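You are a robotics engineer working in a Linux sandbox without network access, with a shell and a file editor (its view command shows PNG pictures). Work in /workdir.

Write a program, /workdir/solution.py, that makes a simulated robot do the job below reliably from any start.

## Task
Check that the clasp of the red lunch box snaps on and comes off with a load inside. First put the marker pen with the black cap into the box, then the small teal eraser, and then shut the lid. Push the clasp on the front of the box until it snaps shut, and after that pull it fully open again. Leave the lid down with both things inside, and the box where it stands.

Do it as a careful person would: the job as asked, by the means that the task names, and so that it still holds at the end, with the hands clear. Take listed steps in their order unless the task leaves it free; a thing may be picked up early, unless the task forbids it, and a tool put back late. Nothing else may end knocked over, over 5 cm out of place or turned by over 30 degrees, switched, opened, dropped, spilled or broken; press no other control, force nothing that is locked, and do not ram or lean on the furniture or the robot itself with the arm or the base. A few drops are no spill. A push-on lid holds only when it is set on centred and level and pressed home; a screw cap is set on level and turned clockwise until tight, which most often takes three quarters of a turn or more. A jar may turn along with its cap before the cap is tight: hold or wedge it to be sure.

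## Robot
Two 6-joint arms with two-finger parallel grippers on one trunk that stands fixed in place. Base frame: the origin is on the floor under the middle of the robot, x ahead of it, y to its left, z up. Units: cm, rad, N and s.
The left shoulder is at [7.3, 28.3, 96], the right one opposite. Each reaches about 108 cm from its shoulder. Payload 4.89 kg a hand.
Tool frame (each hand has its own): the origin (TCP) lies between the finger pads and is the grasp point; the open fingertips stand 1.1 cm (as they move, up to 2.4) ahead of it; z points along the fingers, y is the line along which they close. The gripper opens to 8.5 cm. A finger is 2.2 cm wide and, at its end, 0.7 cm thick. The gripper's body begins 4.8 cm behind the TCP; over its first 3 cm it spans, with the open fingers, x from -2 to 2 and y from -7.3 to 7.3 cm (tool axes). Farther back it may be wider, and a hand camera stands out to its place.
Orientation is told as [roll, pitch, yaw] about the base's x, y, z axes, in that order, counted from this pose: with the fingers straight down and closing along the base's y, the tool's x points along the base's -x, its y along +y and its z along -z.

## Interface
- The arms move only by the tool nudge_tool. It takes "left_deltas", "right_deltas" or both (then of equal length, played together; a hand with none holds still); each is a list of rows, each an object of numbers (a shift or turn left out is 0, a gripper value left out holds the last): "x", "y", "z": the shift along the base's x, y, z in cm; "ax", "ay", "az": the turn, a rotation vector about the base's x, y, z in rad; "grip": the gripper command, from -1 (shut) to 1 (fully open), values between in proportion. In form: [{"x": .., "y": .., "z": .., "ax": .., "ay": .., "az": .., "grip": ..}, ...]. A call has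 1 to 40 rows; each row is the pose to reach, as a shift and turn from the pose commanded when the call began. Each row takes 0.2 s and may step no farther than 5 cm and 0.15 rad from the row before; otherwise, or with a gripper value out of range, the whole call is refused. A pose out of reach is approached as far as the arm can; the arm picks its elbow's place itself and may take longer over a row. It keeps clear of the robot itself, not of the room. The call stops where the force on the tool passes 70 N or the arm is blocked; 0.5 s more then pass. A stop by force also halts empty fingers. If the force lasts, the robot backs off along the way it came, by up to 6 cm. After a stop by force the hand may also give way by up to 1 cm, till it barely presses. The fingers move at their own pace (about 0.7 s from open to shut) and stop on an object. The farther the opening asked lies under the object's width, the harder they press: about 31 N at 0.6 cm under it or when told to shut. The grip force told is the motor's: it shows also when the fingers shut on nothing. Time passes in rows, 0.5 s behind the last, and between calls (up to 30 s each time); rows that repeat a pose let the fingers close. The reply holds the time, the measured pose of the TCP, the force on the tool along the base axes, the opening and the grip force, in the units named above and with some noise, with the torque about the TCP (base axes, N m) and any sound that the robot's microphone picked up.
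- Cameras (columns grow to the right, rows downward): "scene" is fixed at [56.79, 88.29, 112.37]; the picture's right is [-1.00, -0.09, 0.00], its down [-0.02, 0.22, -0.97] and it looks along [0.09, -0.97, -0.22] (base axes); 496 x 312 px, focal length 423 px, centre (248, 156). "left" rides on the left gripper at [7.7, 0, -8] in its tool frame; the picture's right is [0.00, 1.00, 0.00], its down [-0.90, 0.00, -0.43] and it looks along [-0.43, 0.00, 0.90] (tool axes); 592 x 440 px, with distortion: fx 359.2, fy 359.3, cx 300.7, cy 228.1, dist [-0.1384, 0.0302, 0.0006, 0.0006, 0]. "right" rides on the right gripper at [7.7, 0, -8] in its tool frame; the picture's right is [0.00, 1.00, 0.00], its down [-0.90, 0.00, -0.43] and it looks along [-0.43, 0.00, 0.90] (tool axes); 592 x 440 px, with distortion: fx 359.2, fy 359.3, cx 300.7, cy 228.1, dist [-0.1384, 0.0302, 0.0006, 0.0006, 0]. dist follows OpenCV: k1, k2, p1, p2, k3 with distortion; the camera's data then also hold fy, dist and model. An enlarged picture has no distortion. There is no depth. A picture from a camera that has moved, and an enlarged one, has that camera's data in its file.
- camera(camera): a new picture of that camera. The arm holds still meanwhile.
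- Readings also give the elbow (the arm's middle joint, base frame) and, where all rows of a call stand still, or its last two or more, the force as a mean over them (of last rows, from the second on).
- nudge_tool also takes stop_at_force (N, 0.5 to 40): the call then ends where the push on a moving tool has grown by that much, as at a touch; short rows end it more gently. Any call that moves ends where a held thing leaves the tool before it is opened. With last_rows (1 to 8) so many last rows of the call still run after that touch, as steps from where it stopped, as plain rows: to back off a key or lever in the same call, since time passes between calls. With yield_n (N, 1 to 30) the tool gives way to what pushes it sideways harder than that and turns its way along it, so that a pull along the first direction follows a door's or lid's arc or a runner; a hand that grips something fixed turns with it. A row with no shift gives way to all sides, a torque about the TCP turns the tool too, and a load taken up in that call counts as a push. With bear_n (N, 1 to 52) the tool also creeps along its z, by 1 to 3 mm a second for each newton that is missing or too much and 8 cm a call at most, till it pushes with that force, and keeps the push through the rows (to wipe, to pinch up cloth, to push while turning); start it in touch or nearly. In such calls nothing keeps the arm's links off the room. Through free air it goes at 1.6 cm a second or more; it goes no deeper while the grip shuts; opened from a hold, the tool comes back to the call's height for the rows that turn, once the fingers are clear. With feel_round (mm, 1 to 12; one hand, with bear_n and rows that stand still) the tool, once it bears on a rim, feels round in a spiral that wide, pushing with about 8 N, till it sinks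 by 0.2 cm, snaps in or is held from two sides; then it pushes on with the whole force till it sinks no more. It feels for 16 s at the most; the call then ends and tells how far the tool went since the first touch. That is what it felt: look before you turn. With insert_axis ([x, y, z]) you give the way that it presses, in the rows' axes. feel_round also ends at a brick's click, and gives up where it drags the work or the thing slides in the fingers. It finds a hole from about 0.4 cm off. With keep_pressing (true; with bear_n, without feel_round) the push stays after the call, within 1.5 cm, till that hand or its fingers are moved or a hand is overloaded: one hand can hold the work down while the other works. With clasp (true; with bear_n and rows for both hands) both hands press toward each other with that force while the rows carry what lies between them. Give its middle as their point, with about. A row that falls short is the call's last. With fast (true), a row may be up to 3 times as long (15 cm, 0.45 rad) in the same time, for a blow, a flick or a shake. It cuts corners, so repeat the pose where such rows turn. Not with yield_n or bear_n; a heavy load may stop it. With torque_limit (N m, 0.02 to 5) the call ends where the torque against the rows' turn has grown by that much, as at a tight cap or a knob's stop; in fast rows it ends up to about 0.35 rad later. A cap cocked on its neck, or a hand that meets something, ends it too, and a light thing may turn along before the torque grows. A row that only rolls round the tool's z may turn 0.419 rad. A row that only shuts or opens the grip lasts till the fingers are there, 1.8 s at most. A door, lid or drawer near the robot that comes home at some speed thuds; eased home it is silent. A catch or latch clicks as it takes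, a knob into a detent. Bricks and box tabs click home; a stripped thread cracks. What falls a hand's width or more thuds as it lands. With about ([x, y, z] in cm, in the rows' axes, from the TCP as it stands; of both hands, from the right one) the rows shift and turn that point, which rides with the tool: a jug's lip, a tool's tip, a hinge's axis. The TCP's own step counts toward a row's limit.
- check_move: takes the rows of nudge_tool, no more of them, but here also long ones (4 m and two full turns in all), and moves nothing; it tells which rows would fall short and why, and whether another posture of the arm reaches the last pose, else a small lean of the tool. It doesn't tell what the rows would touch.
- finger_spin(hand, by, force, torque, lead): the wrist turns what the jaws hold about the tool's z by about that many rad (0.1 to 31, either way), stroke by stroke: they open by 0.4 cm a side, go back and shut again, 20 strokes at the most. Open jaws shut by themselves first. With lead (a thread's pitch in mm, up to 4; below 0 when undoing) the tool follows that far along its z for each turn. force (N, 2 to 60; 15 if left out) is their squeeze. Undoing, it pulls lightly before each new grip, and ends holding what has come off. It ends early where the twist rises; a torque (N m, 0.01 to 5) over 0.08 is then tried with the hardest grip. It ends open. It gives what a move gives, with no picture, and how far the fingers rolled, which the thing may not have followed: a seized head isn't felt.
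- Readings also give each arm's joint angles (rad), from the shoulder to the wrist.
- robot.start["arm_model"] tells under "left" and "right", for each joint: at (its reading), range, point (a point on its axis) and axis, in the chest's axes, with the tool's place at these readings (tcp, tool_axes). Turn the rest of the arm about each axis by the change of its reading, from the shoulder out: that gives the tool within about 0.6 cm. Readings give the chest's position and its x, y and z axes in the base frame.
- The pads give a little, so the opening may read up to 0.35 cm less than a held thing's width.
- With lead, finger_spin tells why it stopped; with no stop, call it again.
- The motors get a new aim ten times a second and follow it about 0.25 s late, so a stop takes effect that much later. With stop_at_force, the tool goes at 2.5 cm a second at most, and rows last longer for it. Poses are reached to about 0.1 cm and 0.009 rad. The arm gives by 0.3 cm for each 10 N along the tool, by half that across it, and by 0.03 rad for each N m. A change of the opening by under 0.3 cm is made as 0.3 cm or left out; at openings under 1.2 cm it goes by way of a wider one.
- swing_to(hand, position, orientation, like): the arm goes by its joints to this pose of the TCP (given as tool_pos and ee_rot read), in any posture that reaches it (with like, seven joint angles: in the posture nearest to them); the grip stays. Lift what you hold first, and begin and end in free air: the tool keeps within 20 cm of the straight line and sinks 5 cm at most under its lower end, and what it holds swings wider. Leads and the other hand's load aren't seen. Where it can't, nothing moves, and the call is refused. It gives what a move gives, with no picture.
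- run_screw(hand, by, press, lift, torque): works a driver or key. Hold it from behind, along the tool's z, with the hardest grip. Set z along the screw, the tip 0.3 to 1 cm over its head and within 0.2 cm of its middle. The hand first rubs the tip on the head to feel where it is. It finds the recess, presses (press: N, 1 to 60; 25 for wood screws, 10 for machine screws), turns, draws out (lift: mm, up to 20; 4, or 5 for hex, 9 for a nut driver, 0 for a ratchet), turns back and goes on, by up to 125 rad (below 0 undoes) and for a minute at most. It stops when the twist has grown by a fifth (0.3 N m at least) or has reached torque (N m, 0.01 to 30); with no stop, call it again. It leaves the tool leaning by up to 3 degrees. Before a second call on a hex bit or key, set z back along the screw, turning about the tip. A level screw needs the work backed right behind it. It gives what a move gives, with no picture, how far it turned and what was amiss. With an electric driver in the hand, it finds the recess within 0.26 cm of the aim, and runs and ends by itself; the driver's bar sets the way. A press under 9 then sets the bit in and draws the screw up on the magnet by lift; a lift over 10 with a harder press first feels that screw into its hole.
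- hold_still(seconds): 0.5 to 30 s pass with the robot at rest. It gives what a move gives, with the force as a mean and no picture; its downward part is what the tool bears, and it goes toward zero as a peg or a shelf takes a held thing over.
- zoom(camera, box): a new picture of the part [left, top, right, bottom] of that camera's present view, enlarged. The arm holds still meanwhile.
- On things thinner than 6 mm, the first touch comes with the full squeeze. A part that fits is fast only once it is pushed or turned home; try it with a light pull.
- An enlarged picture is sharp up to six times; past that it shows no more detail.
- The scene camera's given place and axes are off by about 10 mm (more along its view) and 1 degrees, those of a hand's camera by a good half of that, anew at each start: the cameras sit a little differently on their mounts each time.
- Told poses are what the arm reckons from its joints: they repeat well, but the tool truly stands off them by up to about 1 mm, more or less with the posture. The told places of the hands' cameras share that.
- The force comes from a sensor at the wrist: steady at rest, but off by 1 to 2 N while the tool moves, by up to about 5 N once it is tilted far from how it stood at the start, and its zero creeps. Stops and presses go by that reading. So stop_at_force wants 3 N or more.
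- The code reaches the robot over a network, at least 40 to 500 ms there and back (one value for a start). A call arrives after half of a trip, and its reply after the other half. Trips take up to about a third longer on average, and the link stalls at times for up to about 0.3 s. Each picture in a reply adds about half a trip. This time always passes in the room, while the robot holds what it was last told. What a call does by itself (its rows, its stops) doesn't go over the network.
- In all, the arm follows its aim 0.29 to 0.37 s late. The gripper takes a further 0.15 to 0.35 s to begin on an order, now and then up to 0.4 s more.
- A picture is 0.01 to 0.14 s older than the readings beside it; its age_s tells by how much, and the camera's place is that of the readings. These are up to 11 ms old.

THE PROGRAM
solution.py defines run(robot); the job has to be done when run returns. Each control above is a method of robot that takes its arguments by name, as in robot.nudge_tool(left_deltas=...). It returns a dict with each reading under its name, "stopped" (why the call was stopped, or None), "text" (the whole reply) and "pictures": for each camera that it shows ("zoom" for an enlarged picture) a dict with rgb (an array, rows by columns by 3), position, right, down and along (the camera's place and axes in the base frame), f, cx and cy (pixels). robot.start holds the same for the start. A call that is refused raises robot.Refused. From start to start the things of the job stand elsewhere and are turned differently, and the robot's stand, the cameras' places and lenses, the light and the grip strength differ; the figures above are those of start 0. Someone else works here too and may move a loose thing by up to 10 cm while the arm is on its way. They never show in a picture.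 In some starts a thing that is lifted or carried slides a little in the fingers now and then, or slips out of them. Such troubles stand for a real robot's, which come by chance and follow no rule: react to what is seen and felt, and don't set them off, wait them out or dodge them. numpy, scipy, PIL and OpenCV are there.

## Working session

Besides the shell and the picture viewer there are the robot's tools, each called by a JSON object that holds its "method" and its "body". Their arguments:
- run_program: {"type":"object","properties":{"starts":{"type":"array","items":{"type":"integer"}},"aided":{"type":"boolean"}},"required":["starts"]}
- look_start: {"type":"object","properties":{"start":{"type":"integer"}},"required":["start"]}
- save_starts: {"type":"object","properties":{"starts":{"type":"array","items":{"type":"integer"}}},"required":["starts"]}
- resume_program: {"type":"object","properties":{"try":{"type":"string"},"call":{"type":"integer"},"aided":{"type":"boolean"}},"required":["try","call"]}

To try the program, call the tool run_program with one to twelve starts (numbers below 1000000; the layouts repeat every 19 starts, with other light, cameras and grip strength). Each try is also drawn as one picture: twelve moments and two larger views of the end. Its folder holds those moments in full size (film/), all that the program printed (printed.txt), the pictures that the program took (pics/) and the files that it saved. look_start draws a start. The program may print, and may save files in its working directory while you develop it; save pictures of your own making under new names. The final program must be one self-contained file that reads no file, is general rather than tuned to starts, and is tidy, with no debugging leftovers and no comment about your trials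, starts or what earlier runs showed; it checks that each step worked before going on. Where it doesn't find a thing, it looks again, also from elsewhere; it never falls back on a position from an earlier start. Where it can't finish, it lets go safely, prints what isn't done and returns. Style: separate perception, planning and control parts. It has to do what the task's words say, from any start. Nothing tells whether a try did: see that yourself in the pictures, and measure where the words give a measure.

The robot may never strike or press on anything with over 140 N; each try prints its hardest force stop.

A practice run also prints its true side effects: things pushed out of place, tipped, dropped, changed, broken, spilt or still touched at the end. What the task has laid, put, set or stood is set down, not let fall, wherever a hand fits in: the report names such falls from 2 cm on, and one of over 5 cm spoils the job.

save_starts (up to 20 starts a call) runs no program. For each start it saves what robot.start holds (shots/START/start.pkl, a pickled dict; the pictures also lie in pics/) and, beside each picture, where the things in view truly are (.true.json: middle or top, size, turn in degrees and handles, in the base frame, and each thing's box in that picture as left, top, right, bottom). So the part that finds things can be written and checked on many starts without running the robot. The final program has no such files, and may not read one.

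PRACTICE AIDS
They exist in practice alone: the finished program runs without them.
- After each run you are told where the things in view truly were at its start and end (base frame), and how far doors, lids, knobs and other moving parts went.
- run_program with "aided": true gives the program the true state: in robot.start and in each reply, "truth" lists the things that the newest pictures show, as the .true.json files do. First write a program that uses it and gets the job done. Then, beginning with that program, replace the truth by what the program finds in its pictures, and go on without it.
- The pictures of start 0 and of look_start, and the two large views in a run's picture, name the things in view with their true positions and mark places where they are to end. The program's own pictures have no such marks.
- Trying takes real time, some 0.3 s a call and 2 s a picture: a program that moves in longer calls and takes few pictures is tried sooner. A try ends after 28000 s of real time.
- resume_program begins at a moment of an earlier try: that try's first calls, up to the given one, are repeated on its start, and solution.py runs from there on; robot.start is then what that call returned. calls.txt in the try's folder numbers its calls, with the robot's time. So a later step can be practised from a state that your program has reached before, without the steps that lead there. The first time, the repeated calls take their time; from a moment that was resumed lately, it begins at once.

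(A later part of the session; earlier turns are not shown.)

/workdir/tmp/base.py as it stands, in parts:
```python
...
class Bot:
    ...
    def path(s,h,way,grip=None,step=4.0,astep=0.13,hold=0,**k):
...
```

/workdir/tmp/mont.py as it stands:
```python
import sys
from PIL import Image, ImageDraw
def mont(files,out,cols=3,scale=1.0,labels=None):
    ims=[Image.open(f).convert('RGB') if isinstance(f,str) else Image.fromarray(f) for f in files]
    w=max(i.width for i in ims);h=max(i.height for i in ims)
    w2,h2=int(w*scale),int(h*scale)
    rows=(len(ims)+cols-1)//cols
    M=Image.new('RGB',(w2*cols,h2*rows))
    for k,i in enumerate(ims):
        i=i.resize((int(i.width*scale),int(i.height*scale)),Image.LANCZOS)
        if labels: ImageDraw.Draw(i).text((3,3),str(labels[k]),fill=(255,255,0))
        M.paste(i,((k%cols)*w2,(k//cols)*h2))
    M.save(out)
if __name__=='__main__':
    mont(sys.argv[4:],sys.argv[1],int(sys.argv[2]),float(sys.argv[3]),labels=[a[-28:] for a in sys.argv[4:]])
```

View /workdir/tmp/a.png

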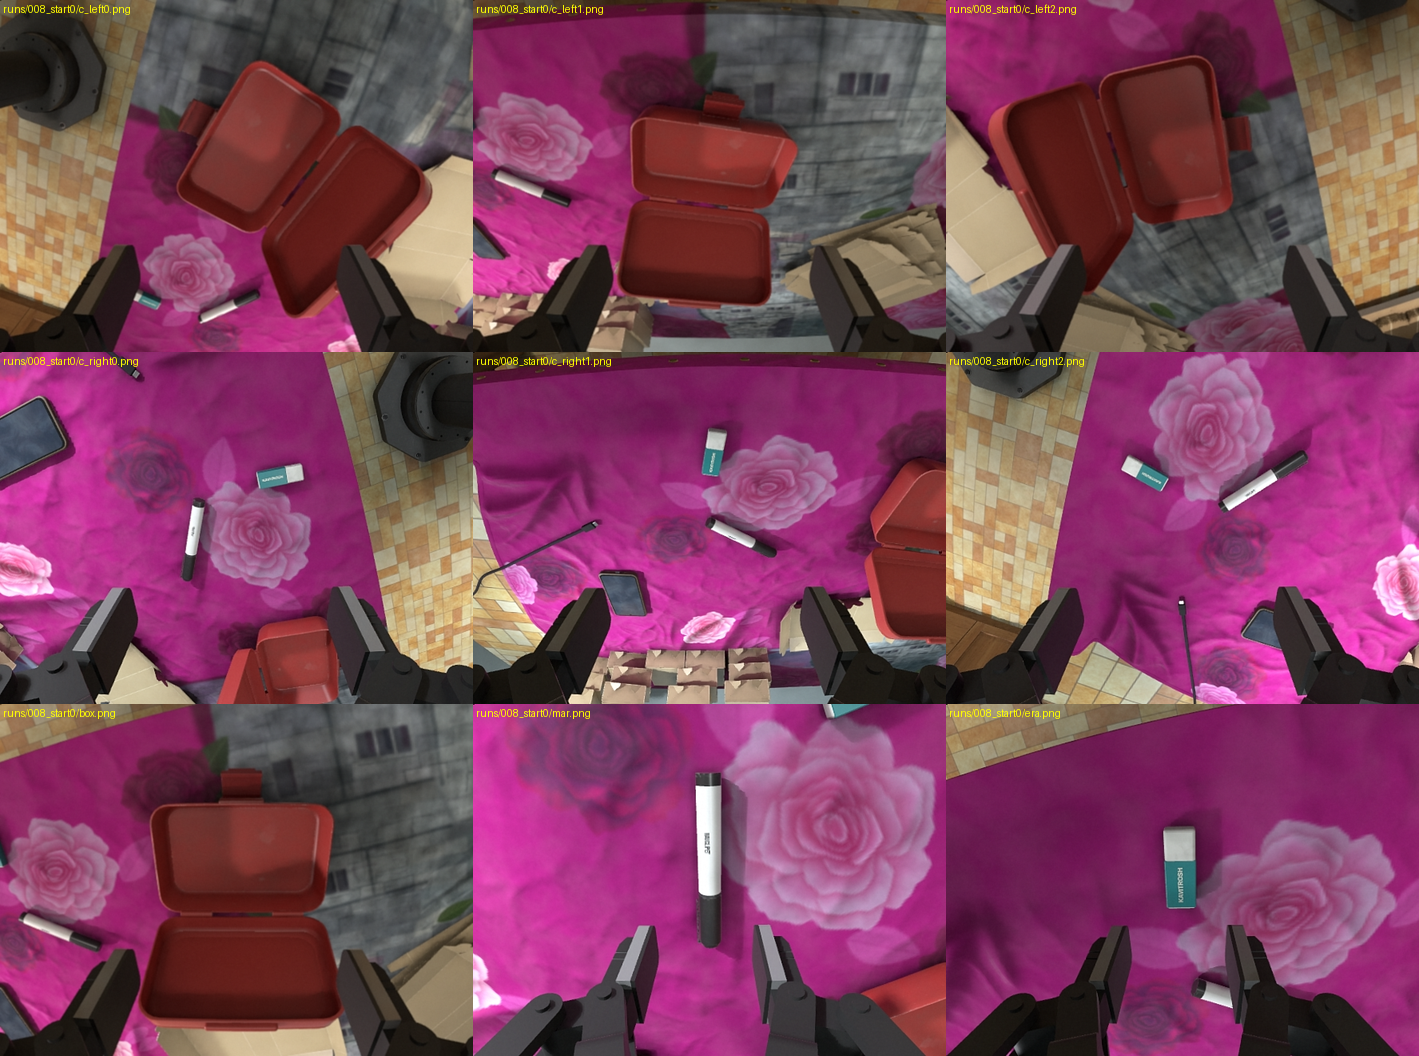

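```bash
cd /workdir && mkdir -p dev && cat > dev/calib0.py <<'E'
import numpy as np, cv2, pickle, glob, sys, time
from scipy.spatial.transform import Rotation as Rot
from scipy.optimize import least_squares
np.set_printoptions(suppress=True,linewidth=200,precision=3)
def rot(v): return Rot.from_rotvec(v).as_matrix()
class View:
    def __init__(s,p,mount=np.zeros(6)):
        s.rgb=np.asarray(p['rgb']); s.told=(np.array(p['position'],float),np.column_stack([p['right'],p['down'],p['along']]))
        s.K=np.array([[p['f'],0,p['cx']],[0,p.get('fy',p['f']),p['cy']],[0,0,1.]]); s.dist=np.array(p.get('dist') or [0]*5,float)
        s.set(mount)
    def set(s,m):
        s.o=s.told[0]+s.told[1]@m[:3]; s.A=s.told[1]@rot(m[3:])
    def rays(s,px):
        n=cv2.undistortPoints(np.asarray(px,float).reshape(-1,1,2)+OFF,s.K,s.dist).reshape(-1,2)
        return np.c_[n,np.ones(len(n))]
    def drop(s,r,z):
        d=r@s.A.T
        return s.o+d*((z-s.o[2])/d[:,2])[:,None]
OFF=float(sys.argv[1]) if len(sys.argv)>1 else 0.5
def feats(v):
    g=cv2.createCLAHE(3.0,(6,6)).apply(cv2.cvtColor(v.rgb,cv2.COLOR_RGB2GRAY))
    k,d=cv2.SIFT_create(3000,contrastThreshold=0.02,enable_precise_upscale=True).detectAndCompute(g,None)
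    return v.rays([q.pt for q in k]),d
def calib(V):
    F=[feats(v) for v in V]; M=[]
    for i in range(len(V)):
        for j in range(i):
            m=[a for a,b in cv2.BFMatcher().knnMatch(F[i][1],F[j][1],k=2) if a.distance<0.8*b.distance]
            a=F[i][0][[x.queryIdx for x in m]]; b=F[j][0][[x.trainIdx for x in m]]
            ok=np.linalg.norm(V[i].drop(a,76)-V[j].drop(b,76),axis=1)<2.5
            M.append((i,j,a[ok],b[ok]))
    def res(x):
        for v in V: v.set(x[:6])
        return np.concatenate([(V[i].drop(a,x[6])-V[j].drop(b,x[6]))[:,:2].ravel() for i,j,a,b in M]+[x[:3]*0.02,x[3:6]*1.0])
    x=np.r_[np.zeros(6),76]
    for sc in (0.5,0.15,0.06):
        r=least_squares(res,x,loss='cauchy',f_scale=sc,x_scale=[1,1,1,.02,.02,.02,1]); x=r.x
    e=np.linalg.norm(res(x)[:-6].reshape(-1,2),axis=1)
    C=np.linalg.inv(r.jac.T@r.jac)*0.05**2
    return x,[len(m[2]) for m in M],(e<0.15).sum(),np.median(e),np.sqrt(np.diag(C))
if __name__=='__main__':
  out={}
  for d in sorted(glob.glob('runs/008_start*')):
    for h in ('left','right'):
        P=[pickle.load(open(f'{d}/c_{h}{k}.pkl','rb')) for k in range(3)]+[pickle.load(open(f'{d}/start.pkl','rb'))['pictures'][h]]
        t=time.time()
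        x,n,ni,me,sd=calib([View(p) for p in P]); out[d,h]=x
        print(d[9:],h,x[:3],np.degrees(x[3:6]),round(x[6],2),n,ni,round(me,3),sd[[0,1,2,6]],round(time.time()-t,1))
  pickle.dump(out,open('dev/mounts.pkl','wb'))
E
python dev/calib0.py 0.5; python - <<'E'
import pickle
p=pickle.load(open('/workdir/runs/008_start0/c_left1.pkl','rb'))
print({k:v for k,v in p.items() if k not in('rgb','truth','read')})
E
```

```text
{'position': array([ 50.29,  21.91, 108.23]), 'right': array([2.e-04, 1.e+00, 7.e-04]), 'down': array([ 6.994e-01, -6.000e-04,  7.147e-01]), 'along': array([ 7.147e-01,  4.000e-04, -6.994e-01]), 'f': 359.2, 'cx': 300.7, 'cy': 228.1, 'fy': 359.3, 'dist': array([-0.1384,  0.0302,  0.0006,  0.0006,  0.    ]), 'model': 'radial', 'age_s': 0.029}Traceback (most recent call last):
  File "/workdir/dev/calib0.py", line 47, in <module>
    x,n,ni,me,sd=calib([View(p) for p in P]); out[d,h]=x
                        ~~~~^^^
  File "/workdir/dev/calib0.py", line 9, in __init__
    s.K=np.array([[p['f'],0,p['cx']],[0,p.get('fy',p['f']),p['cy']],[0,0,1.]]); s.dist=np.array(p.get('dist') or [0]*5,float)
                                                                                                ^^^^^^^^^^^^^^^^^^^^^^
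ValueError: The truth value of an array with more than one element is ambiguous. Use a.any() or a.all()
```

```bash
cd /workdir && sed -i "s/np.array(p.get('dist') or \[0\]\*5,float)/np.array(p.get('dist',[0]*5),float)/" dev/calib0.py && python dev/calib0.py 0.5
```

```text
start0 left [ 0.213 -0.346 -0.328] [-0.107 -0.47  -0.09 ] 75.81 [120, 73, 125, 225, 385, 194] 921 0.077 [0.009 0.013 0.011 0.012] 1.0
start0 right [ 0.574  0.006 -0.784] [-0.138 -0.655  0.633] 75.87 [181, 251, 207, 153, 301, 173] 990 0.083 [0.008 0.01  0.016 0.011] 0.9
start1 left [-0.652  0.208  0.102] [-0.642  0.265 -0.371] 75.97 [87, 73, 110, 97, 339, 73] 645 0.069 [0.011 0.014 0.011 0.016] 0.8
start1 right [-0.272 -0.35   1.172] [-0.039  0.172 -0.361] 75.81 [169, 274, 205, 198, 366, 209] 1026 0.089 [0.009 0.01  0.015 0.011] 0.9
start14 left [-0.37   0.151 -0.149] [-0.585 -0.381  0.013] 75.76 [56, 30, 60, 111, 231, 77] 356 0.118 [0.016 0.021 0.018 0.023] 0.9
start14 right [-0.215 -0.047  0.22 ] [0.472 0.029 0.181] 75.79 [186, 233, 181, 115, 244, 147] 773 0.103 [0.01  0.011 0.016 0.012] 1.0
start16 left [ 0.395  0.253 -0.422] [ 0.081 -0.684 -0.387] 75.85 [83, 48, 111, 182, 223, 148] 578 0.095 [0.009 0.017 0.016 0.016] 0.8
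start16 right [-0.469  0.386 -0.074] [-0.812  0.415 -0.307] 75.88 [161, 206, 186, 238, 329, 217] 832 0.116 [0.01  0.014 0.024 0.012] 0.9
start17 left [ 0.105 -0.118 -0.107] [0.189 0.42  0.121] 75.94 [201, 233, 155, 417, 398, 293] 1446 0.066 [0.007 0.009 0.011 0.009] 0.9
start17 right [ 0.105 -0.139 -0.477] [ 0.302  0.611 -0.39 ] 75.79 [128, 173, 167, 148, 233, 166] 645 0.115 [0.013 0.014 0.022 0.014] 1.1
start18 left [-0.447  0.186  0.131] [-0.361  0.089  0.06 ] 76.03 [48, 29, 51, 56, 47, 41] 162 0.123 [0.022 0.026 0.025 0.028] 1.1
start18 right [-0.092  0.918  0.183] [-0.456  0.102 -0.405] 75.96 [167, 99, 151, 90, 182, 110] 502 0.117 [0.013 0.016 0.017 0.014] 0.9
start2 left [0.066 0.116 0.716] [-0.47  -0.482  0.309] 75.68 [84, 77, 72, 36, 136, 23] 261 0.12 [0.013 0.024 0.025 0.022] 1.0
start2 right [ 0.693  0.383 -1.248] [ 1.019  0.22  -0.134] 75.74 [225, 242, 173, 152, 311, 202] 959 0.088 [0.008 0.01  0.015 0.012] 1.1
start3 left [0.301 0.455 0.117] [0.15  0.089 0.676] 75.82 [318, 336, 299, 449, 517, 362] 2047 0.055 [0.007 0.007 0.007 0.008] 1.0
start3 right [-0.268 -0.578  0.997] [0.836 0.008 0.469] 76.03 [103, 142, 98, 132, 226, 78] 474 0.119 [0.013 0.015 0.024 0.016] 1.2
start5 left [ 0.189 -0.067  0.159] [-0.28  -0.245  0.242] 75.96 [62, 82, 86, 108, 248, 84] 510 0.086 [0.01  0.015 0.013 0.017] 1.0
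start5 right [-0.046  0.387 -0.582] [-0.306  0.332 -0.185] 75.97 [128, 151, 145, 120, 234, 151] 558 0.118 [0.011 0.014 0.02  0.015] 1.1
start6 left [ 0.862 -0.305 -0.255] [-0.053 -0.272 -0.918] 75.82 [115, 75, 106, 157, 276, 107] 595 0.098 [0.012 0.015 0.014 0.017] 1.0
start6 right [ 0.375  0.345 -0.003] [1.036 0.245 0.169] 75.8 [156, 206, 175, 169, 227, 150] 716 0.106 [0.011 0.014 0.02  0.013] 1.0
start8 left [-0.078  0.054 -0.337] [ 0.109  0.314 -0.381] 75.86 [108, 82, 111, 24, 45, 44] 287 0.109 [0.014 0.022 0.019 0.019] 1.0
start8 right [-0.225  0.16  -0.7  ] [ 0.403 -0.264  0.239] 75.96 [167, 240, 199, 96, 216, 151] 739 0.107 [0.01  0.013 0.014 0.013] 1.0
start9 left [ 0.25  -0.494 -0.547] [-0.333 -0.044 -0.459] 75.73 [46, 57, 42, 85, 44, 34] 164 0.141 [0.016 0.023 0.03  0.027] 1.0
start9 right [-0.569  0.129  0.872] [ 0.603 -0.083  0.237] 75.9 [258, 305, 234, 171, 356, 179] 1181 0.082 [0.007 0.008 0.012 0.01 ] 0.8
```

```bash
cd /workdir && cat > dev/calib1.py <<'E'
import sys; sys.argv=['x','0.0']
sys.path.insert(0,'dev')
from calib0 import *
def calib2(V,free):
    F=[feats(v) for v in V]; M=[]
    for i in range(len(V)):
        for j in range(i):
            m=[a for a,b in cv2.BFMatcher().knnMatch(F[i][1],F[j][1],k=2) if a.distance<0.8*b.distance]
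            a=F[i][0][[x.queryIdx for x in m]]; b=F[j][0][[x.trainIdx for x in m]]
            ok=np.linalg.norm(V[i].drop(a,76)-V[j].drop(b,76),axis=1)<2.5
            M.append((i,j,a[ok],b[ok]))
    out=[]
    for fr in free:
        fr=np.array(fr)
        def w(a,x):
            q=a[:,:2]; r2=(q*q).sum(1,keepdims=True)
            return np.c_[(q+x[8:10]*fr[1])*(1+x[7]*fr[0]+x[10]*fr[2]*r2),a[:,2]]
        def res(x):
            for v in V: v.set(x[:6])
            return np.concatenate([(V[i].drop(w(a,x),x[6])-V[j].drop(w(b,x),x[6]))[:,:2].ravel() for i,j,a,b in M]+[x[:3]*0.02,x[3:6]*1.0,x[7:]*1.0])
        x=np.r_[np.zeros(6),76,0,0,0,0]
        for sc in (0.5,0.15,0.06):
            r=least_squares(res,x,loss='cauchy',f_scale=sc,x_scale=[1,1,1,.02,.02,.02,1,.02,.02,.02,.02]); x=r.x
        e=np.linalg.norm(res(x)[:-10].reshape(-1,2),axis=1)
        out.append((x,np.median(e)))
    return out
for d in sorted(glob.glob('runs/008_start*'))[:8]:
    for h in ('left','right'):
        P=[pickle.load(open(f'{d}/c_{h}{k}.pkl','rb')) for k in range(3)]+[pickle.load(open(f'{d}/start.pkl','rb'))['pictures'][h]]
        o=calib2([View(p) for p in P],[(0,0,0),(1,0,0),(1,1,1)])
        print(d[9:],h,'|',*[f"z {x[6]:.2f} {x[7:]*100} e {e:.3f} |" for x,e in o])
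E
python dev/calib1.py
```

```text
start0 left | z 75.81 [0. 0. 0. 0.] e 0.078 | z 75.81 [0.338 0.    0.    0.   ] e 0.076 | z 75.81 [0.5   0.071 0.215 0.23 ] e 0.076 |
start0 right | z 75.86 [0. 0. 0. 0.] e 0.084 | z 75.85 [0.239 0.    0.    0.   ] e 0.084 | z 75.86 [0.343 0.16  0.23  0.272] e 0.082 |
start1 left | z 75.95 [0. 0. 0. 0.] e 0.070 | z 75.95 [0.138 0.    0.    0.   ] e 0.069 | z 75.95 [-0.021  0.045 -0.089  0.089] e 0.069 |
start1 right | z 75.80 [0. 0. 0. 0.] e 0.090 | z 75.81 [-0.214  0.     0.     0.   ] e 0.090 | z 75.85 [0.321 0.19  0.431 0.255] e 0.089 |
start14 left | z 75.76 [0. 0. 0. 0.] e 0.118 | z 75.75 [-0.564  0.     0.     0.   ] e 0.114 | z 75.74 [-0.629  0.206 -0.005 -0.104] e 0.116 |
start14 right | z 75.79 [0. 0. 0. 0.] e 0.103 | z 75.79 [-0.335  0.     0.     0.   ] e 0.103 | z 75.81 [ 0.162  0.181  0.419 -0.109] e 0.100 |
start16 left | z 75.85 [0. 0. 0. 0.] e 0.095 | z 75.85 [-0.052  0.     0.     0.   ] e 0.094 | z 75.88 [ 0.581 -0.11   0.787  0.028] e 0.090 |
start16 right | z 75.87 [0. 0. 0. 0.] e 0.115 | z 75.87 [0.25 0.   0.   0.  ] e 0.114 | z 75.88 [0.887 0.019 0.523 0.115] e 0.115 |
start17 left | z 75.93 [0. 0. 0. 0.] e 0.068 | z 75.94 [-0.16  0.    0.    0.  ] e 0.067 | z 75.95 [ 0.115 -0.077  0.332  0.132] e 0.065 |
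start17 right | z 75.78 [0. 0. 0. 0.] e 0.116 | z 75.80 [-0.448  0.     0.     0.   ] e 0.116 | z 75.82 [0.227 0.012 0.569 0.205] e 0.117 |
start18 left | z 76.02 [0. 0. 0. 0.] e 0.124 | z 76.02 [-0.144  0.     0.     0.   ] e 0.124 | z 75.99 [-0.985  0.456 -0.719  0.114] e 0.118 |
start18 right | z 75.96 [0. 0. 0. 0.] e 0.123 | z 75.96 [0.295 0.    0.    0.   ] e 0.123 | z 75.96 [ 0.323  0.236 -0.015 -0.174] e 0.122 |
start2 left | z 75.68 [0. 0. 0. 0.] e 0.121 | z 75.68 [0.034 0.    0.    0.   ] e 0.121 | z 75.69 [ 0.712 -0.035  0.603  0.042] e 0.120 |
start2 right | z 75.72 [0. 0. 0. 0.] e 0.089 | z 75.72 [0.014 0.    0.    0.   ] e 0.089 | z 75.76 [0.561 0.114 0.497 0.027] e 0.087 |
start3 left | z 75.81 [0. 0. 0. 0.] e 0.056 | z 75.81 [-0.217  0.     0.     0.   ] e 0.055 | z 75.82 [ 0.04   0.132  0.21  -0.075] e 0.055 |
start3 right | z 76.03 [0. 0. 0. 0.] e 0.119 | z 76.03 [-0.023  0.     0.     0.   ] e 0.120 | z 76.02 [ 0.093 -0.187  0.198  0.129] e 0.119 |
```

```bash
cd /workdir && python tmp/mont.py tmp/a.png 4 0.62 runs/008_start*/c_right1.png && python tmp/mont.py tmp/b.png 4 0.62 runs/008_start*/box.png
```

```text
(no output)
```

View /workdir/tmp/a.png

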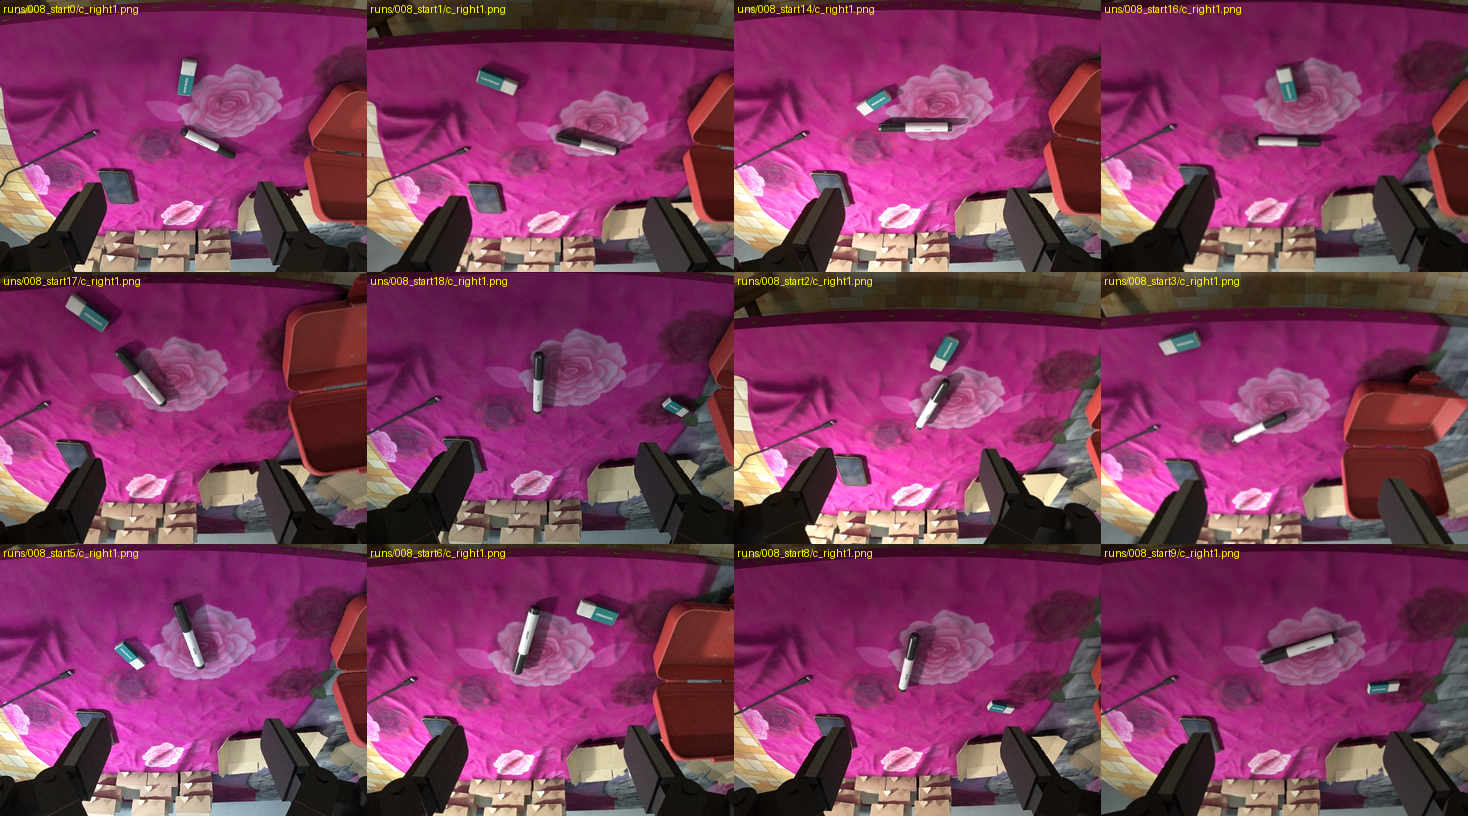

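View /workdir/tmp/b.png

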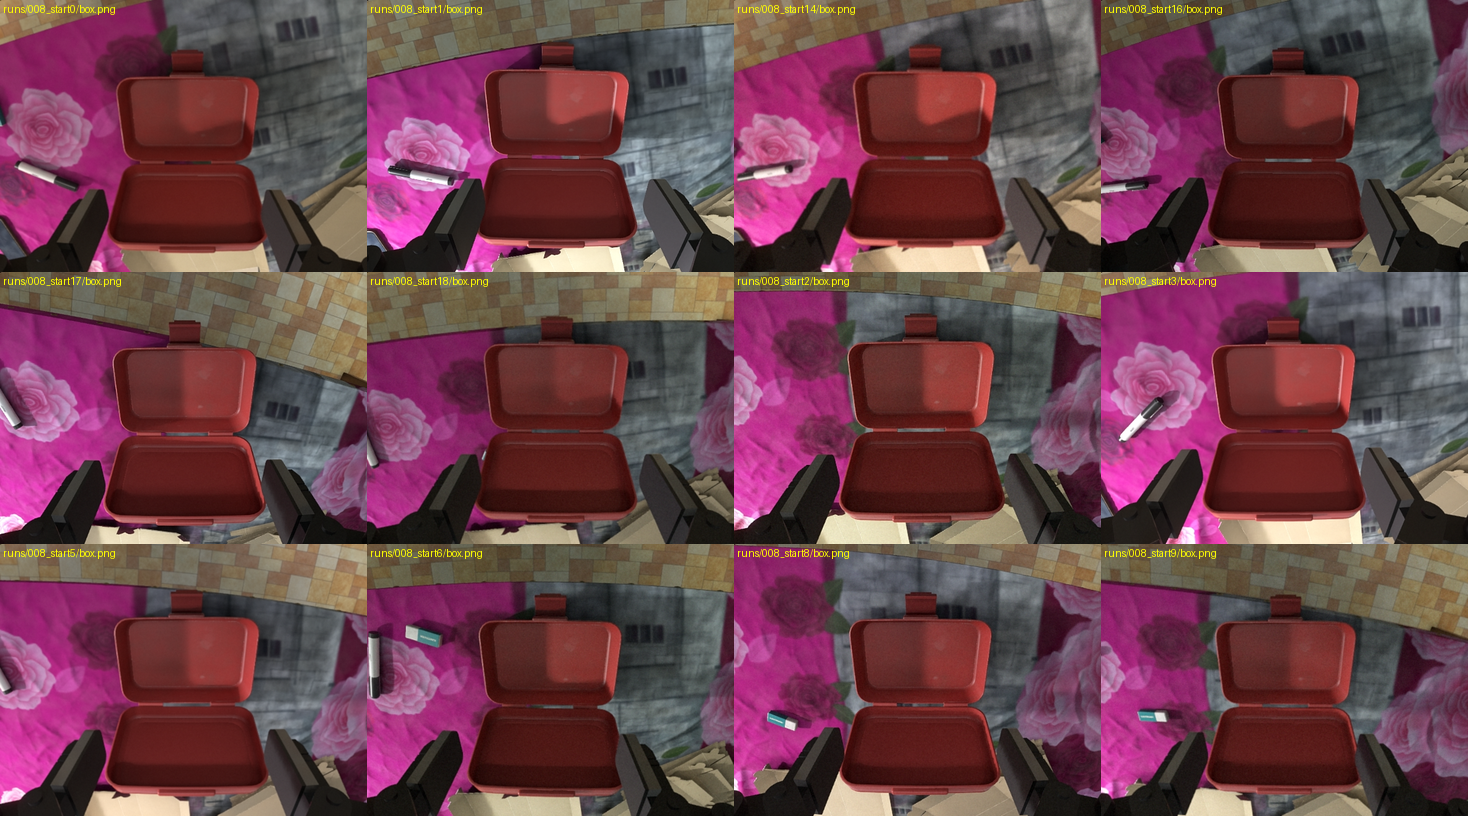

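```bash
cd /workdir && ls runs/006_start4 runs/006_start4/film runs/007_start4 runs/005_start4; python - <<'E'
from PIL import Image
import glob
for f in sorted(glob.glob('runs/006_start4/film/*'))+['runs/006_start4/film.png']: print(f,Image.open(f).size)
E
```

```text
runs/005_start4:
calls.txt
film
film.png
l0.pkl
l0.png
l1.pkl
l1.png
l2.pkl
l2.png
l3.pkl
l3.png
l4.pkl
l4.png
l5.pkl
l5.png
lid.pkl
lid.png
pics
printed.txt
r0.pkl
r0.png
s0.pkl
s0.png
solution.py

runs/006_start4:
calls.txt
film
film.png
l1.pkl
l1.png
l2.pkl
l2.png
l3.pkl
l3.png
l4.pkl
l4.png
l5.pkl
l5.png
pics
printed.txt
s0.pkl
s0.png
solution.py

runs/006_start4/film:
00_0s.png
01_5s.png
02_11s.png
03_17s.png
04_23s.png
05_28s.png
06_28s.png
07_34s.png
08_40s.png
09_45s.png
10_51s.png
11_55s.png

runs/007_start4:
calls.txt
film
film.png
l1.pkl
l1.png
l2.pkl
l2.png
l3.pkl
l3.png
pics
printed.txt
solution.py
runs/006_start4/film/00_0s.png (640, 400)
runs/006_start4/film/01_5s.png (640, 400)
runs/006_start4/film/02_11s.png (640, 400)
runs/006_start4/film/03_17s.png (640, 400)
runs/006_start4/film/04_23s.png (640, 400)
runs/006_start4/film/05_28s.png (640, 400)
runs/006_start4/film/06_28s.png (640, 400)
runs/006_start4/film/07_34s.png (640, 400)
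runs/006_start4/film/08_40s.png (640, 400)
runs/006_start4/film/09_45s.png (640, 400)
runs/006_start4/film/10_51s.png (640, 400)
runs/006_start4/film/11_55s.png (640, 400)
runs/006_start4/film.png (1280, 1000)
```

View /workdir/runs/007_start4/film.png

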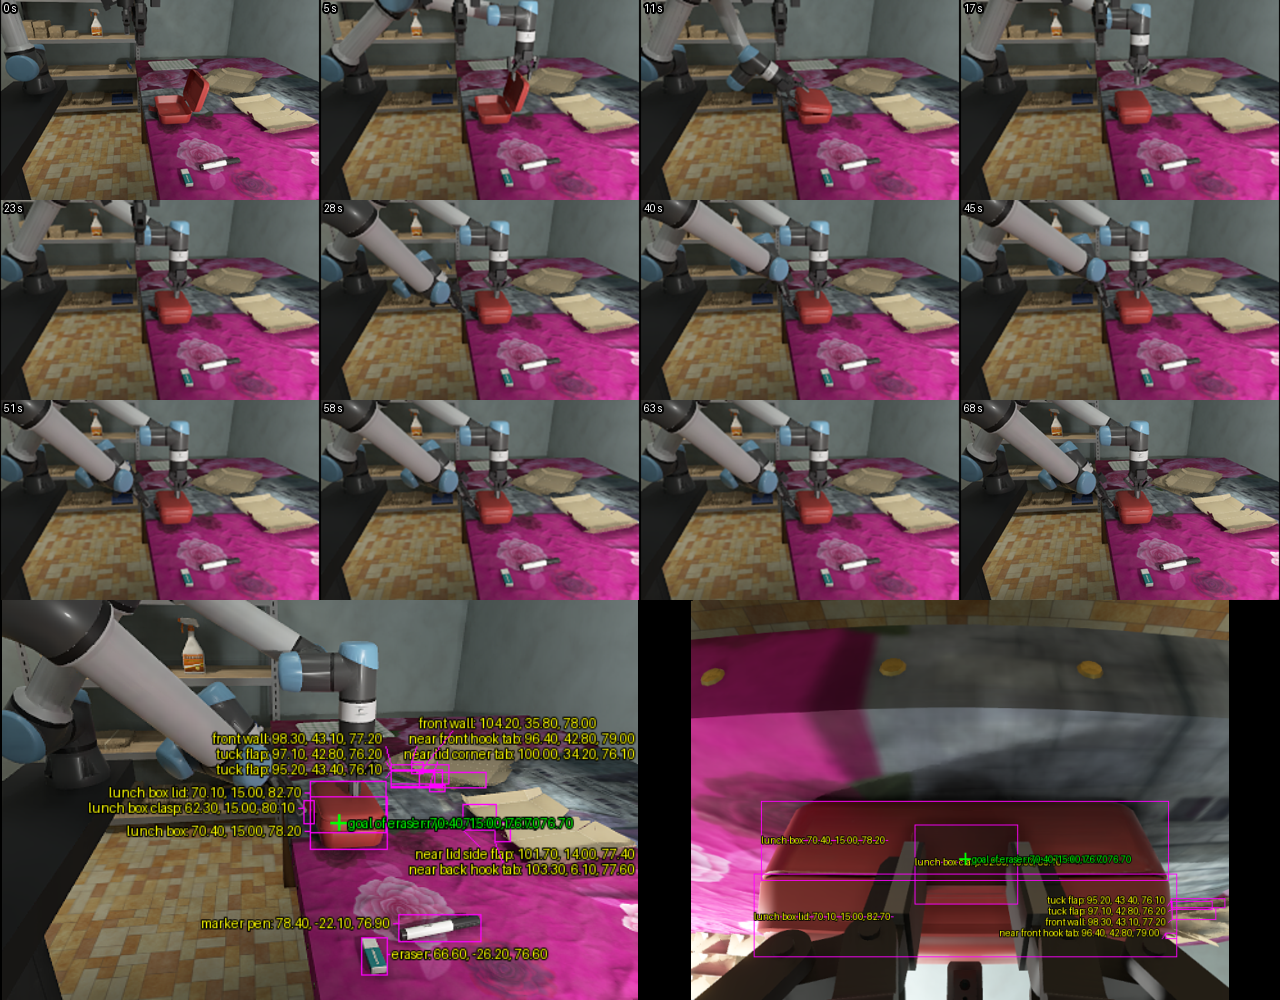

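```bash
cd /workdir && python - <<'E'
from PIL import Image
import sys,glob
sys.path.insert(0,'tmp')
from mont import mont
import numpy as np
fs=sorted(glob.glob('runs/008_start0/film/*'))
print(fs)
mont(fs[2:11],'tmp/a.png',3,0.75)
E
sed -n '/^def run/,$p' runs/006_start4/solution.py; sed -n '/^def run/,$p' runs/007_start4/solution.py
```

```text
['runs/008_start0/film/00_0s.png', 'runs/008_start0/film/01_5s.png', 'runs/008_start0/film/02_5s.png', 'runs/008_start0/film/03_13s.png', 'runs/008_start0/film/04_20s.png', 'runs/008_start0/film/05_20s.png', 'runs/008_start0/film/06_27s.png', 'runs/008_start0/film/07_27s.png', 'runs/008_start0/film/08_35s.png', 'runs/008_start0/film/09_41s.png', 'runs/008_start0/film/10_41s.png', 'runs/008_start0/film/11_45s.png']
def run(robot):
    b=Bot(robot); at,B=b.frame()
    lid_ease(b,at,B)
    H=B@Rz(D(-90))@R0
    b.go('left',at(2,0,16),H,grip=0)
    b.go('left',at(2,0,11),H)
    b.go('left',at(2,0,8),H,stop_at_force=5)
    b.go('left',*b.cmd['left'],hold=10,bear_n=45,keep_pressing=True)
    def cpose(a,off=0.0):
        t=D(np.interp(a,[0,70],[20,35])); a=D(a)
        d=np.array([-np.sin(a),0,np.cos(a)]); n=np.array([-np.cos(a),0,-np.sin(a)])
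        P=at(-7.1,0,2.8)+B@(3.0*d+0.95*n)
        R=B@Ry(-t)@R0
        return P+R[:,0]*(1.1+off)+R[:,2]*(0.7-2.4),R
    p,R=cpose(70,1.5)
    b.go('right',p+[-4,0,12],R,grip=0)
    b.go('right',p,R,step=2)
    b.shot('scene','s0')
    b.path('right',[cpose(a) for a in (70,60,50,40,30,20,10)],step=0.4,hold=1)
    p,R=cpose(10)
    for k in range(1,16):
        r=b.go('right',p+B@[0.15*k,0,0.1],R,hold=2)
        print('   L',b.last['left_wrist_force'])
        if truth(r)['lunch box clasp']['now']<1 or np.linalg.norm(r['right_wrist_force'])>35: break
    b.shot('right','l1')
    b.go('right',*cpose(0,2),step=0.5)
    b.shot('right','l2')
    b.go('right',at(-12,0,14),B@Ry(-0.3)@R0,grip=8.5)
    b.shot('right','l3')
    b.go('right',at(-20,-20,25),R0)
    b.go('left',at(2,0,20),H,grip=8.5)
    S=B@Rz(-np.pi/2)@Ry(-0.7)@R0
    b.go('left',at(-9,18,16),S)
    b.go('left',at(-7.6,17,5.0),S)
    p=b.shot('left','l4')
    b.shot('left','l5',zbox(p,at(-7.4,2,4.7),100))
def run(robot):
    b=Bot(robot); at,B=b.frame()
    # press on the tab and drag outward
    t=D(35); R=B@Ry(-t)@R0
    def low(u,z): return at(u,0,z)-R[:,2]*2.4+R[:,0]*1.1
    H=B@Rz(D(90))@R0
    # side pinch with the pitched tool, corner at the tab
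    def corner(u,z,w): return at(u,0,z)-R[:,2]*tip(w)+R[:,0]*1.1
    b.go('right',corner(-10,5.8,0),R)
    b.go('right',corner(-7.5,5.8,0),R,stop_at_force=4,step=0.3)
    p=b.cmd['right'][0]; cu=b.loc(p+R[:,2]*2.4-R[:,0]*1.1); print('corner',cu)
    b.go('right',corner(-10,5.8,0),R)
    b.grip('right',5.5)
    b.go('right',corner(-7.85,5.8,3),R,step=0.5,hold=1)
    b.shot('right','l1')
    r=b.grip('right',0); print(r['right_grasp_force'])
    b.shot('right','l2')
    p=b.cmd['right'][0]
    for k in range(1,14):
        r=b.go('right',p+B@np.array([-0.93,0,-0.37])*0.15*k,R,hold=2)
        print('   L',b.last['left_wrist_force'])
        if truth(r)['lunch box clasp']['now']>10 or r['right_grip_width']<1: break
    b.shot('right','l3')
```

View /workdir/tmp/a.png

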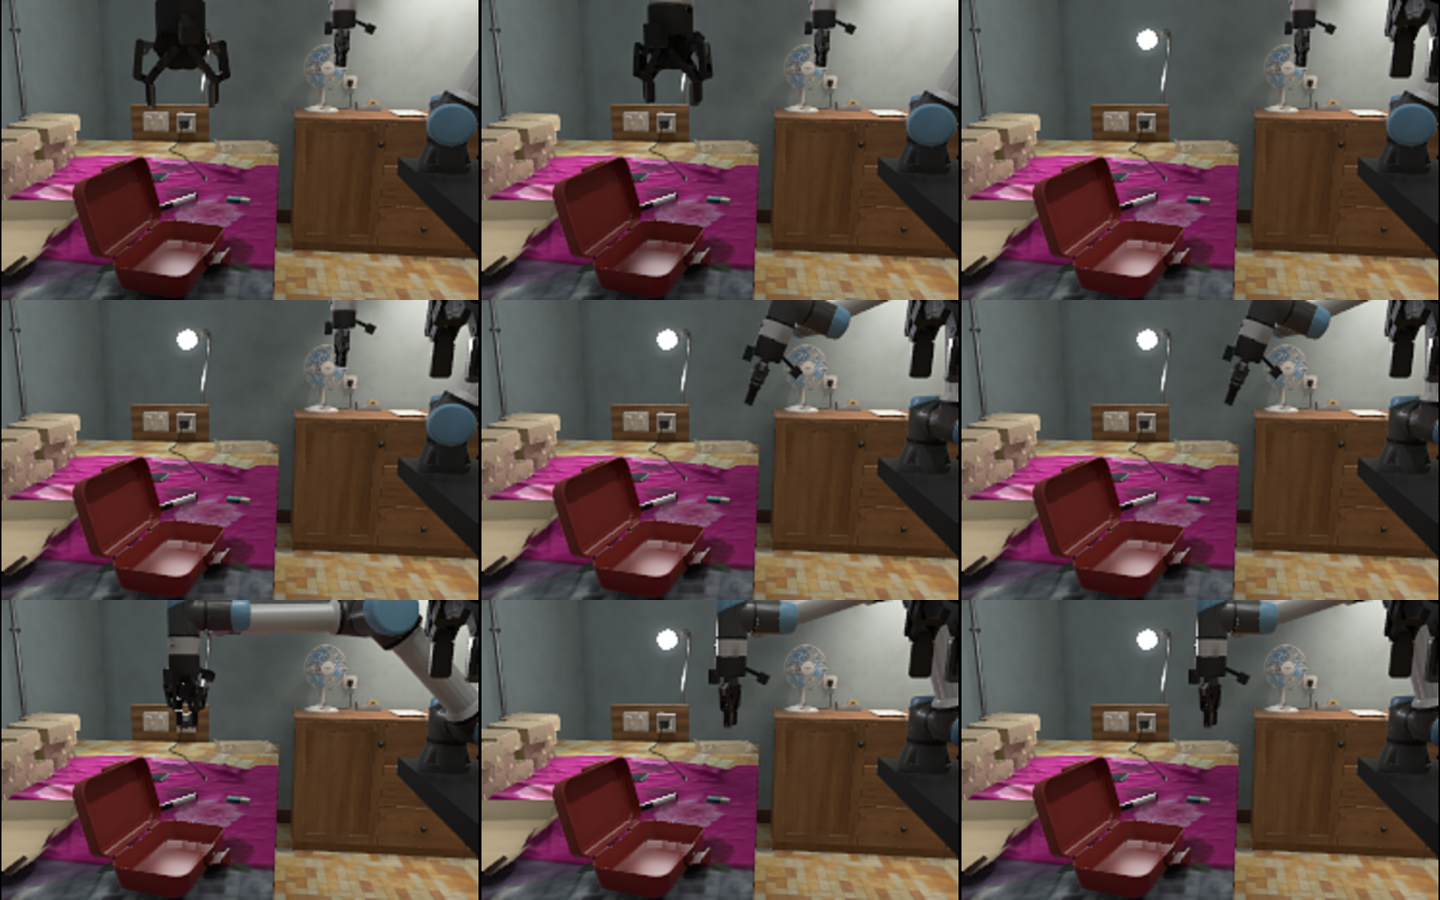

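```bash
cd /workdir && cat > dev/shape.py <<'E'
import sys; sys.argv=['x','0.0']
sys.path.insert(0,'dev'); sys.path.insert(0,'tmp')
from calib0 import *
from mont import mont
from scipy.ndimage import map_coordinates
R0=np.diag([-1.,1.,-1.])
def project(v,X):
    c=(X-v.o)@v.A
    return c[:,:2]/c[:,2:]
def pix(v,n):
    k=v.dist; x,y=n.T; r2=x*x+y*y; s=1+k[0]*r2+k[1]*r2*r2
    return np.c_[v.K[0,2]+v.K[0,0]*(x*s+2*k[2]*x*y+k[3]*(r2+2*x*x)), v.K[1,2]+v.K[1,1]*(y*s+k[2]*(r2+2*y*y)+2*k[3]*x*y)]-0.5
def red(rgb):
    r,g,b=cv2.GaussianBlur(rgb.astype(np.float32),(0,0),0.8).transpose(2,0,1)
    c=r-g
    m=((c>0.42*r)&(c>14)&(b-g<0.2*c)&(g-b<0.3*c)).astype(np.uint8)
    return cv2.morphologyEx(m,cv2.MORPH_CLOSE,np.ones((3,3),np.uint8))
def sdf(m):
    return np.where(m>0,0.5-cv2.distanceTransform(m,cv2.DIST_L2,5),cv2.distanceTransform(1-m,cv2.DIST_L2,5)-0.5)
def ring(hu,hv,r,z):
    a=np.radians(np.linspace(0,90,5)); q=np.c_[hu-r+r*np.cos(a),hv-r+r*np.sin(a)]
    q=np.vstack([q*s for s in ((1,1),(1,-1),(-1,1),(-1,-1))])
    return np.c_[q,np.full(len(q),z)]
def block(u,v,z): return np.array([[a,b,c] for a in u for b in v for c in z],float)
P0=dict(hu=6.9,hv=10.5,r=2.3,zb=4.3,t1=0.6,z1=0.9,t0=1.4, lt1=0.4,lz1=6.6,lt2=1.3,lz2=7.4,lz0=4.45, lip=7.3, cw=2.2,cin=7.5,cout=7.75,ctop=5.95,tab=8.4,hook=7.0)
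def bodies(p,lid,cl):
    base=np.vstack([ring(p['hu']-t,p['hv']-t,max(p['r']-t,.3),z) for t,z in((0,p['zb']),(p['t1'],p['z1']),(p['t0'],0))])
    L=np.vstack([ring(p['hu']-t,p['hv']-t,max(p['r']-t,.3),z) for t,z in((0,p['lz0']),(p['lt1'],p['lz1']),(p['lt2'],p['lz2']))])
    lip=block((-p['lip'],-6.5),(-3.5,3.5),(4.7,5.6))
    H=np.array([7.1,0,4.4]); Rl=rot([0,np.radians(lid),0])
    C=np.array([-7.1,0,2.8]); Rc=rot([0,-np.radians(cl),0])
    plate=np.vstack([block((-p['cout'],-7.0),(-p['cw'],p['cw']),(2.6,p['ctop']))])
    tab=block((-p['tab'],-7.5),(-1.5,1.5),(5.65,5.95))
    return [base,(L-H)@Rl.T+H,(lip-H)@Rl.T+H,(plate-C)@Rc.T+C,(tab-C)@Rc.T+C]
def hidden(v,rd,h):
    p=np.array(rd[h+'_tool_pos']); R=Rot.from_euler('xyz',rd[h+'_ee_rot']).as_matrix()@R0; w=rd[h+'_grip_width']/2
    m=np.zeros(v.rgb.shape[:2],np.uint8)
    t=np.interp(2*w,[0,3,6,8.5],[2.4,2.36,1.9,1.1])
    for s in(-1,1):
        X=np.vstack([block((-1.4,1.4),(s*(w-.3),s*(w+1.2)),(t+.3,)),block((-2,2),(s*(w-.3),s*(w+3)),(t-4.5,)),block((-2,2),(s*(w-1),s*7.3),(-5,))])
        n=project(v,X@R.T+p); n=np.clip(n,-1.3,1.3)
        cv2.fillConvexPoly(m,cv2.convexHull(pix(v,n).astype(np.int32)),1)
    return cv2.dilate(m,np.ones((9,9),np.uint8))
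def outline(v,Bs):
    N=[project(v,b) for b in Bs]; H=[cv2.convexHull(n.astype(np.float32),returnPoints=False).ravel() for n in N]
    out=[]
    for k,(n,h) in enumerate(zip(N,H)):
        for a,b in zip(h,np.roll(h,-1)):
            m=max(1,int(np.linalg.norm(n[a]-n[b])*v.K[0,0]/4))
            for t in (np.arange(m)+.5)/m:
                q=n[a]*(1-t)+n[b]*t
                if np.abs(q).max()>1.1 or any(cv2.pointPolygonTest(N[j][H[j]].astype(np.float32),(float(q[0]),float(q[1])),True)>-0.006 for j in range(len(N)) if j!=k): continue
                x,y=pix(v,q[None])[0]
                if 2<x<589 and 2<y<437 and not v.hid[int(y),int(x)]: out.append((k,a,b,t))
    return np.array(out)
def pts(v,Bs,o):
    N=project(v,np.vstack(Bs)); off=np.cumsum([0]+[len(b) for b in Bs])[o[:,0].astype(int)]
    return pix(v,N[off+o[:,1].astype(int)]*(1-o[:,3:])+N[off+o[:,2].astype(int)]*o[:,3:])
if __name__=='__main__':
    mounts=pickle.load(open('dev/mounts.pkl','rb')); data=[]
    for d in sorted(glob.glob('runs/008_start*')):
        T={t['name']:t for t in pickle.load(open(d+'/start.pkl','rb'))['truth']}
        ax=T['lunch box lid']['axis']; pose=[*T['lunch box']['centre'][:2],np.arctan2(-ax[0],ax[1])]
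        V=[]
        for n in ('c_left0','c_left1','c_left2','box'):
            p=pickle.load(open(f'{d}/{n}.pkl','rb')); v=View(p,mounts[d,'left'][:6]); v.hid=hidden(v,p['read'],'left'); v.sd=cv2.GaussianBlur(sdf(red(v.rgb)),(0,0),0.8); V.append(v)
        data.append((pose,V,mounts[d,'left'][6]))
    keys=['hu','hv','r','zb','t1','z1','t0','lt1','lz1','lt2','lz2','lz0','lip','cw','cout','ctop','tab']
    x=np.r_[[P0[k] for k in keys],np.zeros(3*len(data))]
    def world(x,i):
        p=dict(P0,**dict(zip(keys,x))); q=data[i][0]+x[len(keys)+3*i:][:3]*[1,1,.1]
        return [b@rot([0,0,q[2]]).T+[q[0],q[1],(data[i][2]+76)/2] for b in bodies(p,105,70.1)]
    x0=x.copy()
    for it in range(4):
        O=[[outline(v,world(x,i)) for v in data[i][1]] for i in range(len(data))]
        def res(x):
            o=[]
            for i in range(len(data)):
                W=world(x,i)
                o+=[map_coordinates(v.sd,pts(v,W,oo).T[::-1],order=1,mode='nearest') for v,oo in zip(data[i][1],O[i])]
            return np.concatenate(o+[(x-x0)[:len(keys)]*3])
        r=least_squares(res,x,loss='cauchy',f_scale=1.0,diff_step=None,max_nfev=8); x=r.x
        print(np.median(np.abs(r.fun)),np.mean(np.abs(r.fun)<1.5),{k:round(v,2) for k,v in zip(keys,x.tolist())})
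    print(x[len(keys):].reshape(-1,3)*[1,1,5.73])
    ims=[]
    for i in (0,4):
      for v,o in zip(data[i][1],O[i]):
        im=v.rgb.copy(); im[v.hid>0]//=2; im[np.abs(v.sd)<0.5]=(0,255,255)
        for q in pts(v,world(x,i),o): im[int(round(q[1])),int(round(q[0]))]=(255,255,0); im[int(round(q[1]))+1,int(round(q[0]))]=(255,255,0)
        ims.append(im)
    mont(ims[:4],'tmp/a.png',2,1.3)
E
time python dev/shape.py
```

```text
Traceback (most recent call last):
  File "/workdir/dev/shape.py", line 66, in <module>
    p=pickle.load(open(f'{d}/{n}.pkl','rb')); v=View(p,mounts[d,'left'][:6]); v.hid=hidden(v,p['read'],'left'); v.sd=cv2.GaussianBlur(sdf(red(v.rgb)),(0,0),0.8); V.append(v)
                                                                                    ~~~~~~^^^^^^^^^^^^^^^^^^^^
  File "/workdir/dev/shape.py", line 36, in hidden
    p=np.array(rd[h+'_tool_pos']); R=Rot.from_euler('xyz',rd[h+'_ee_rot']).as_matrix()@R0; w=rd[h+'_grip_width']/2
               ~~^^^^^^^^^^^^^^^
KeyError: 'left_tool_pos'

real	0m1.304s
user	0m0.696s
sys	0m0.252s
```

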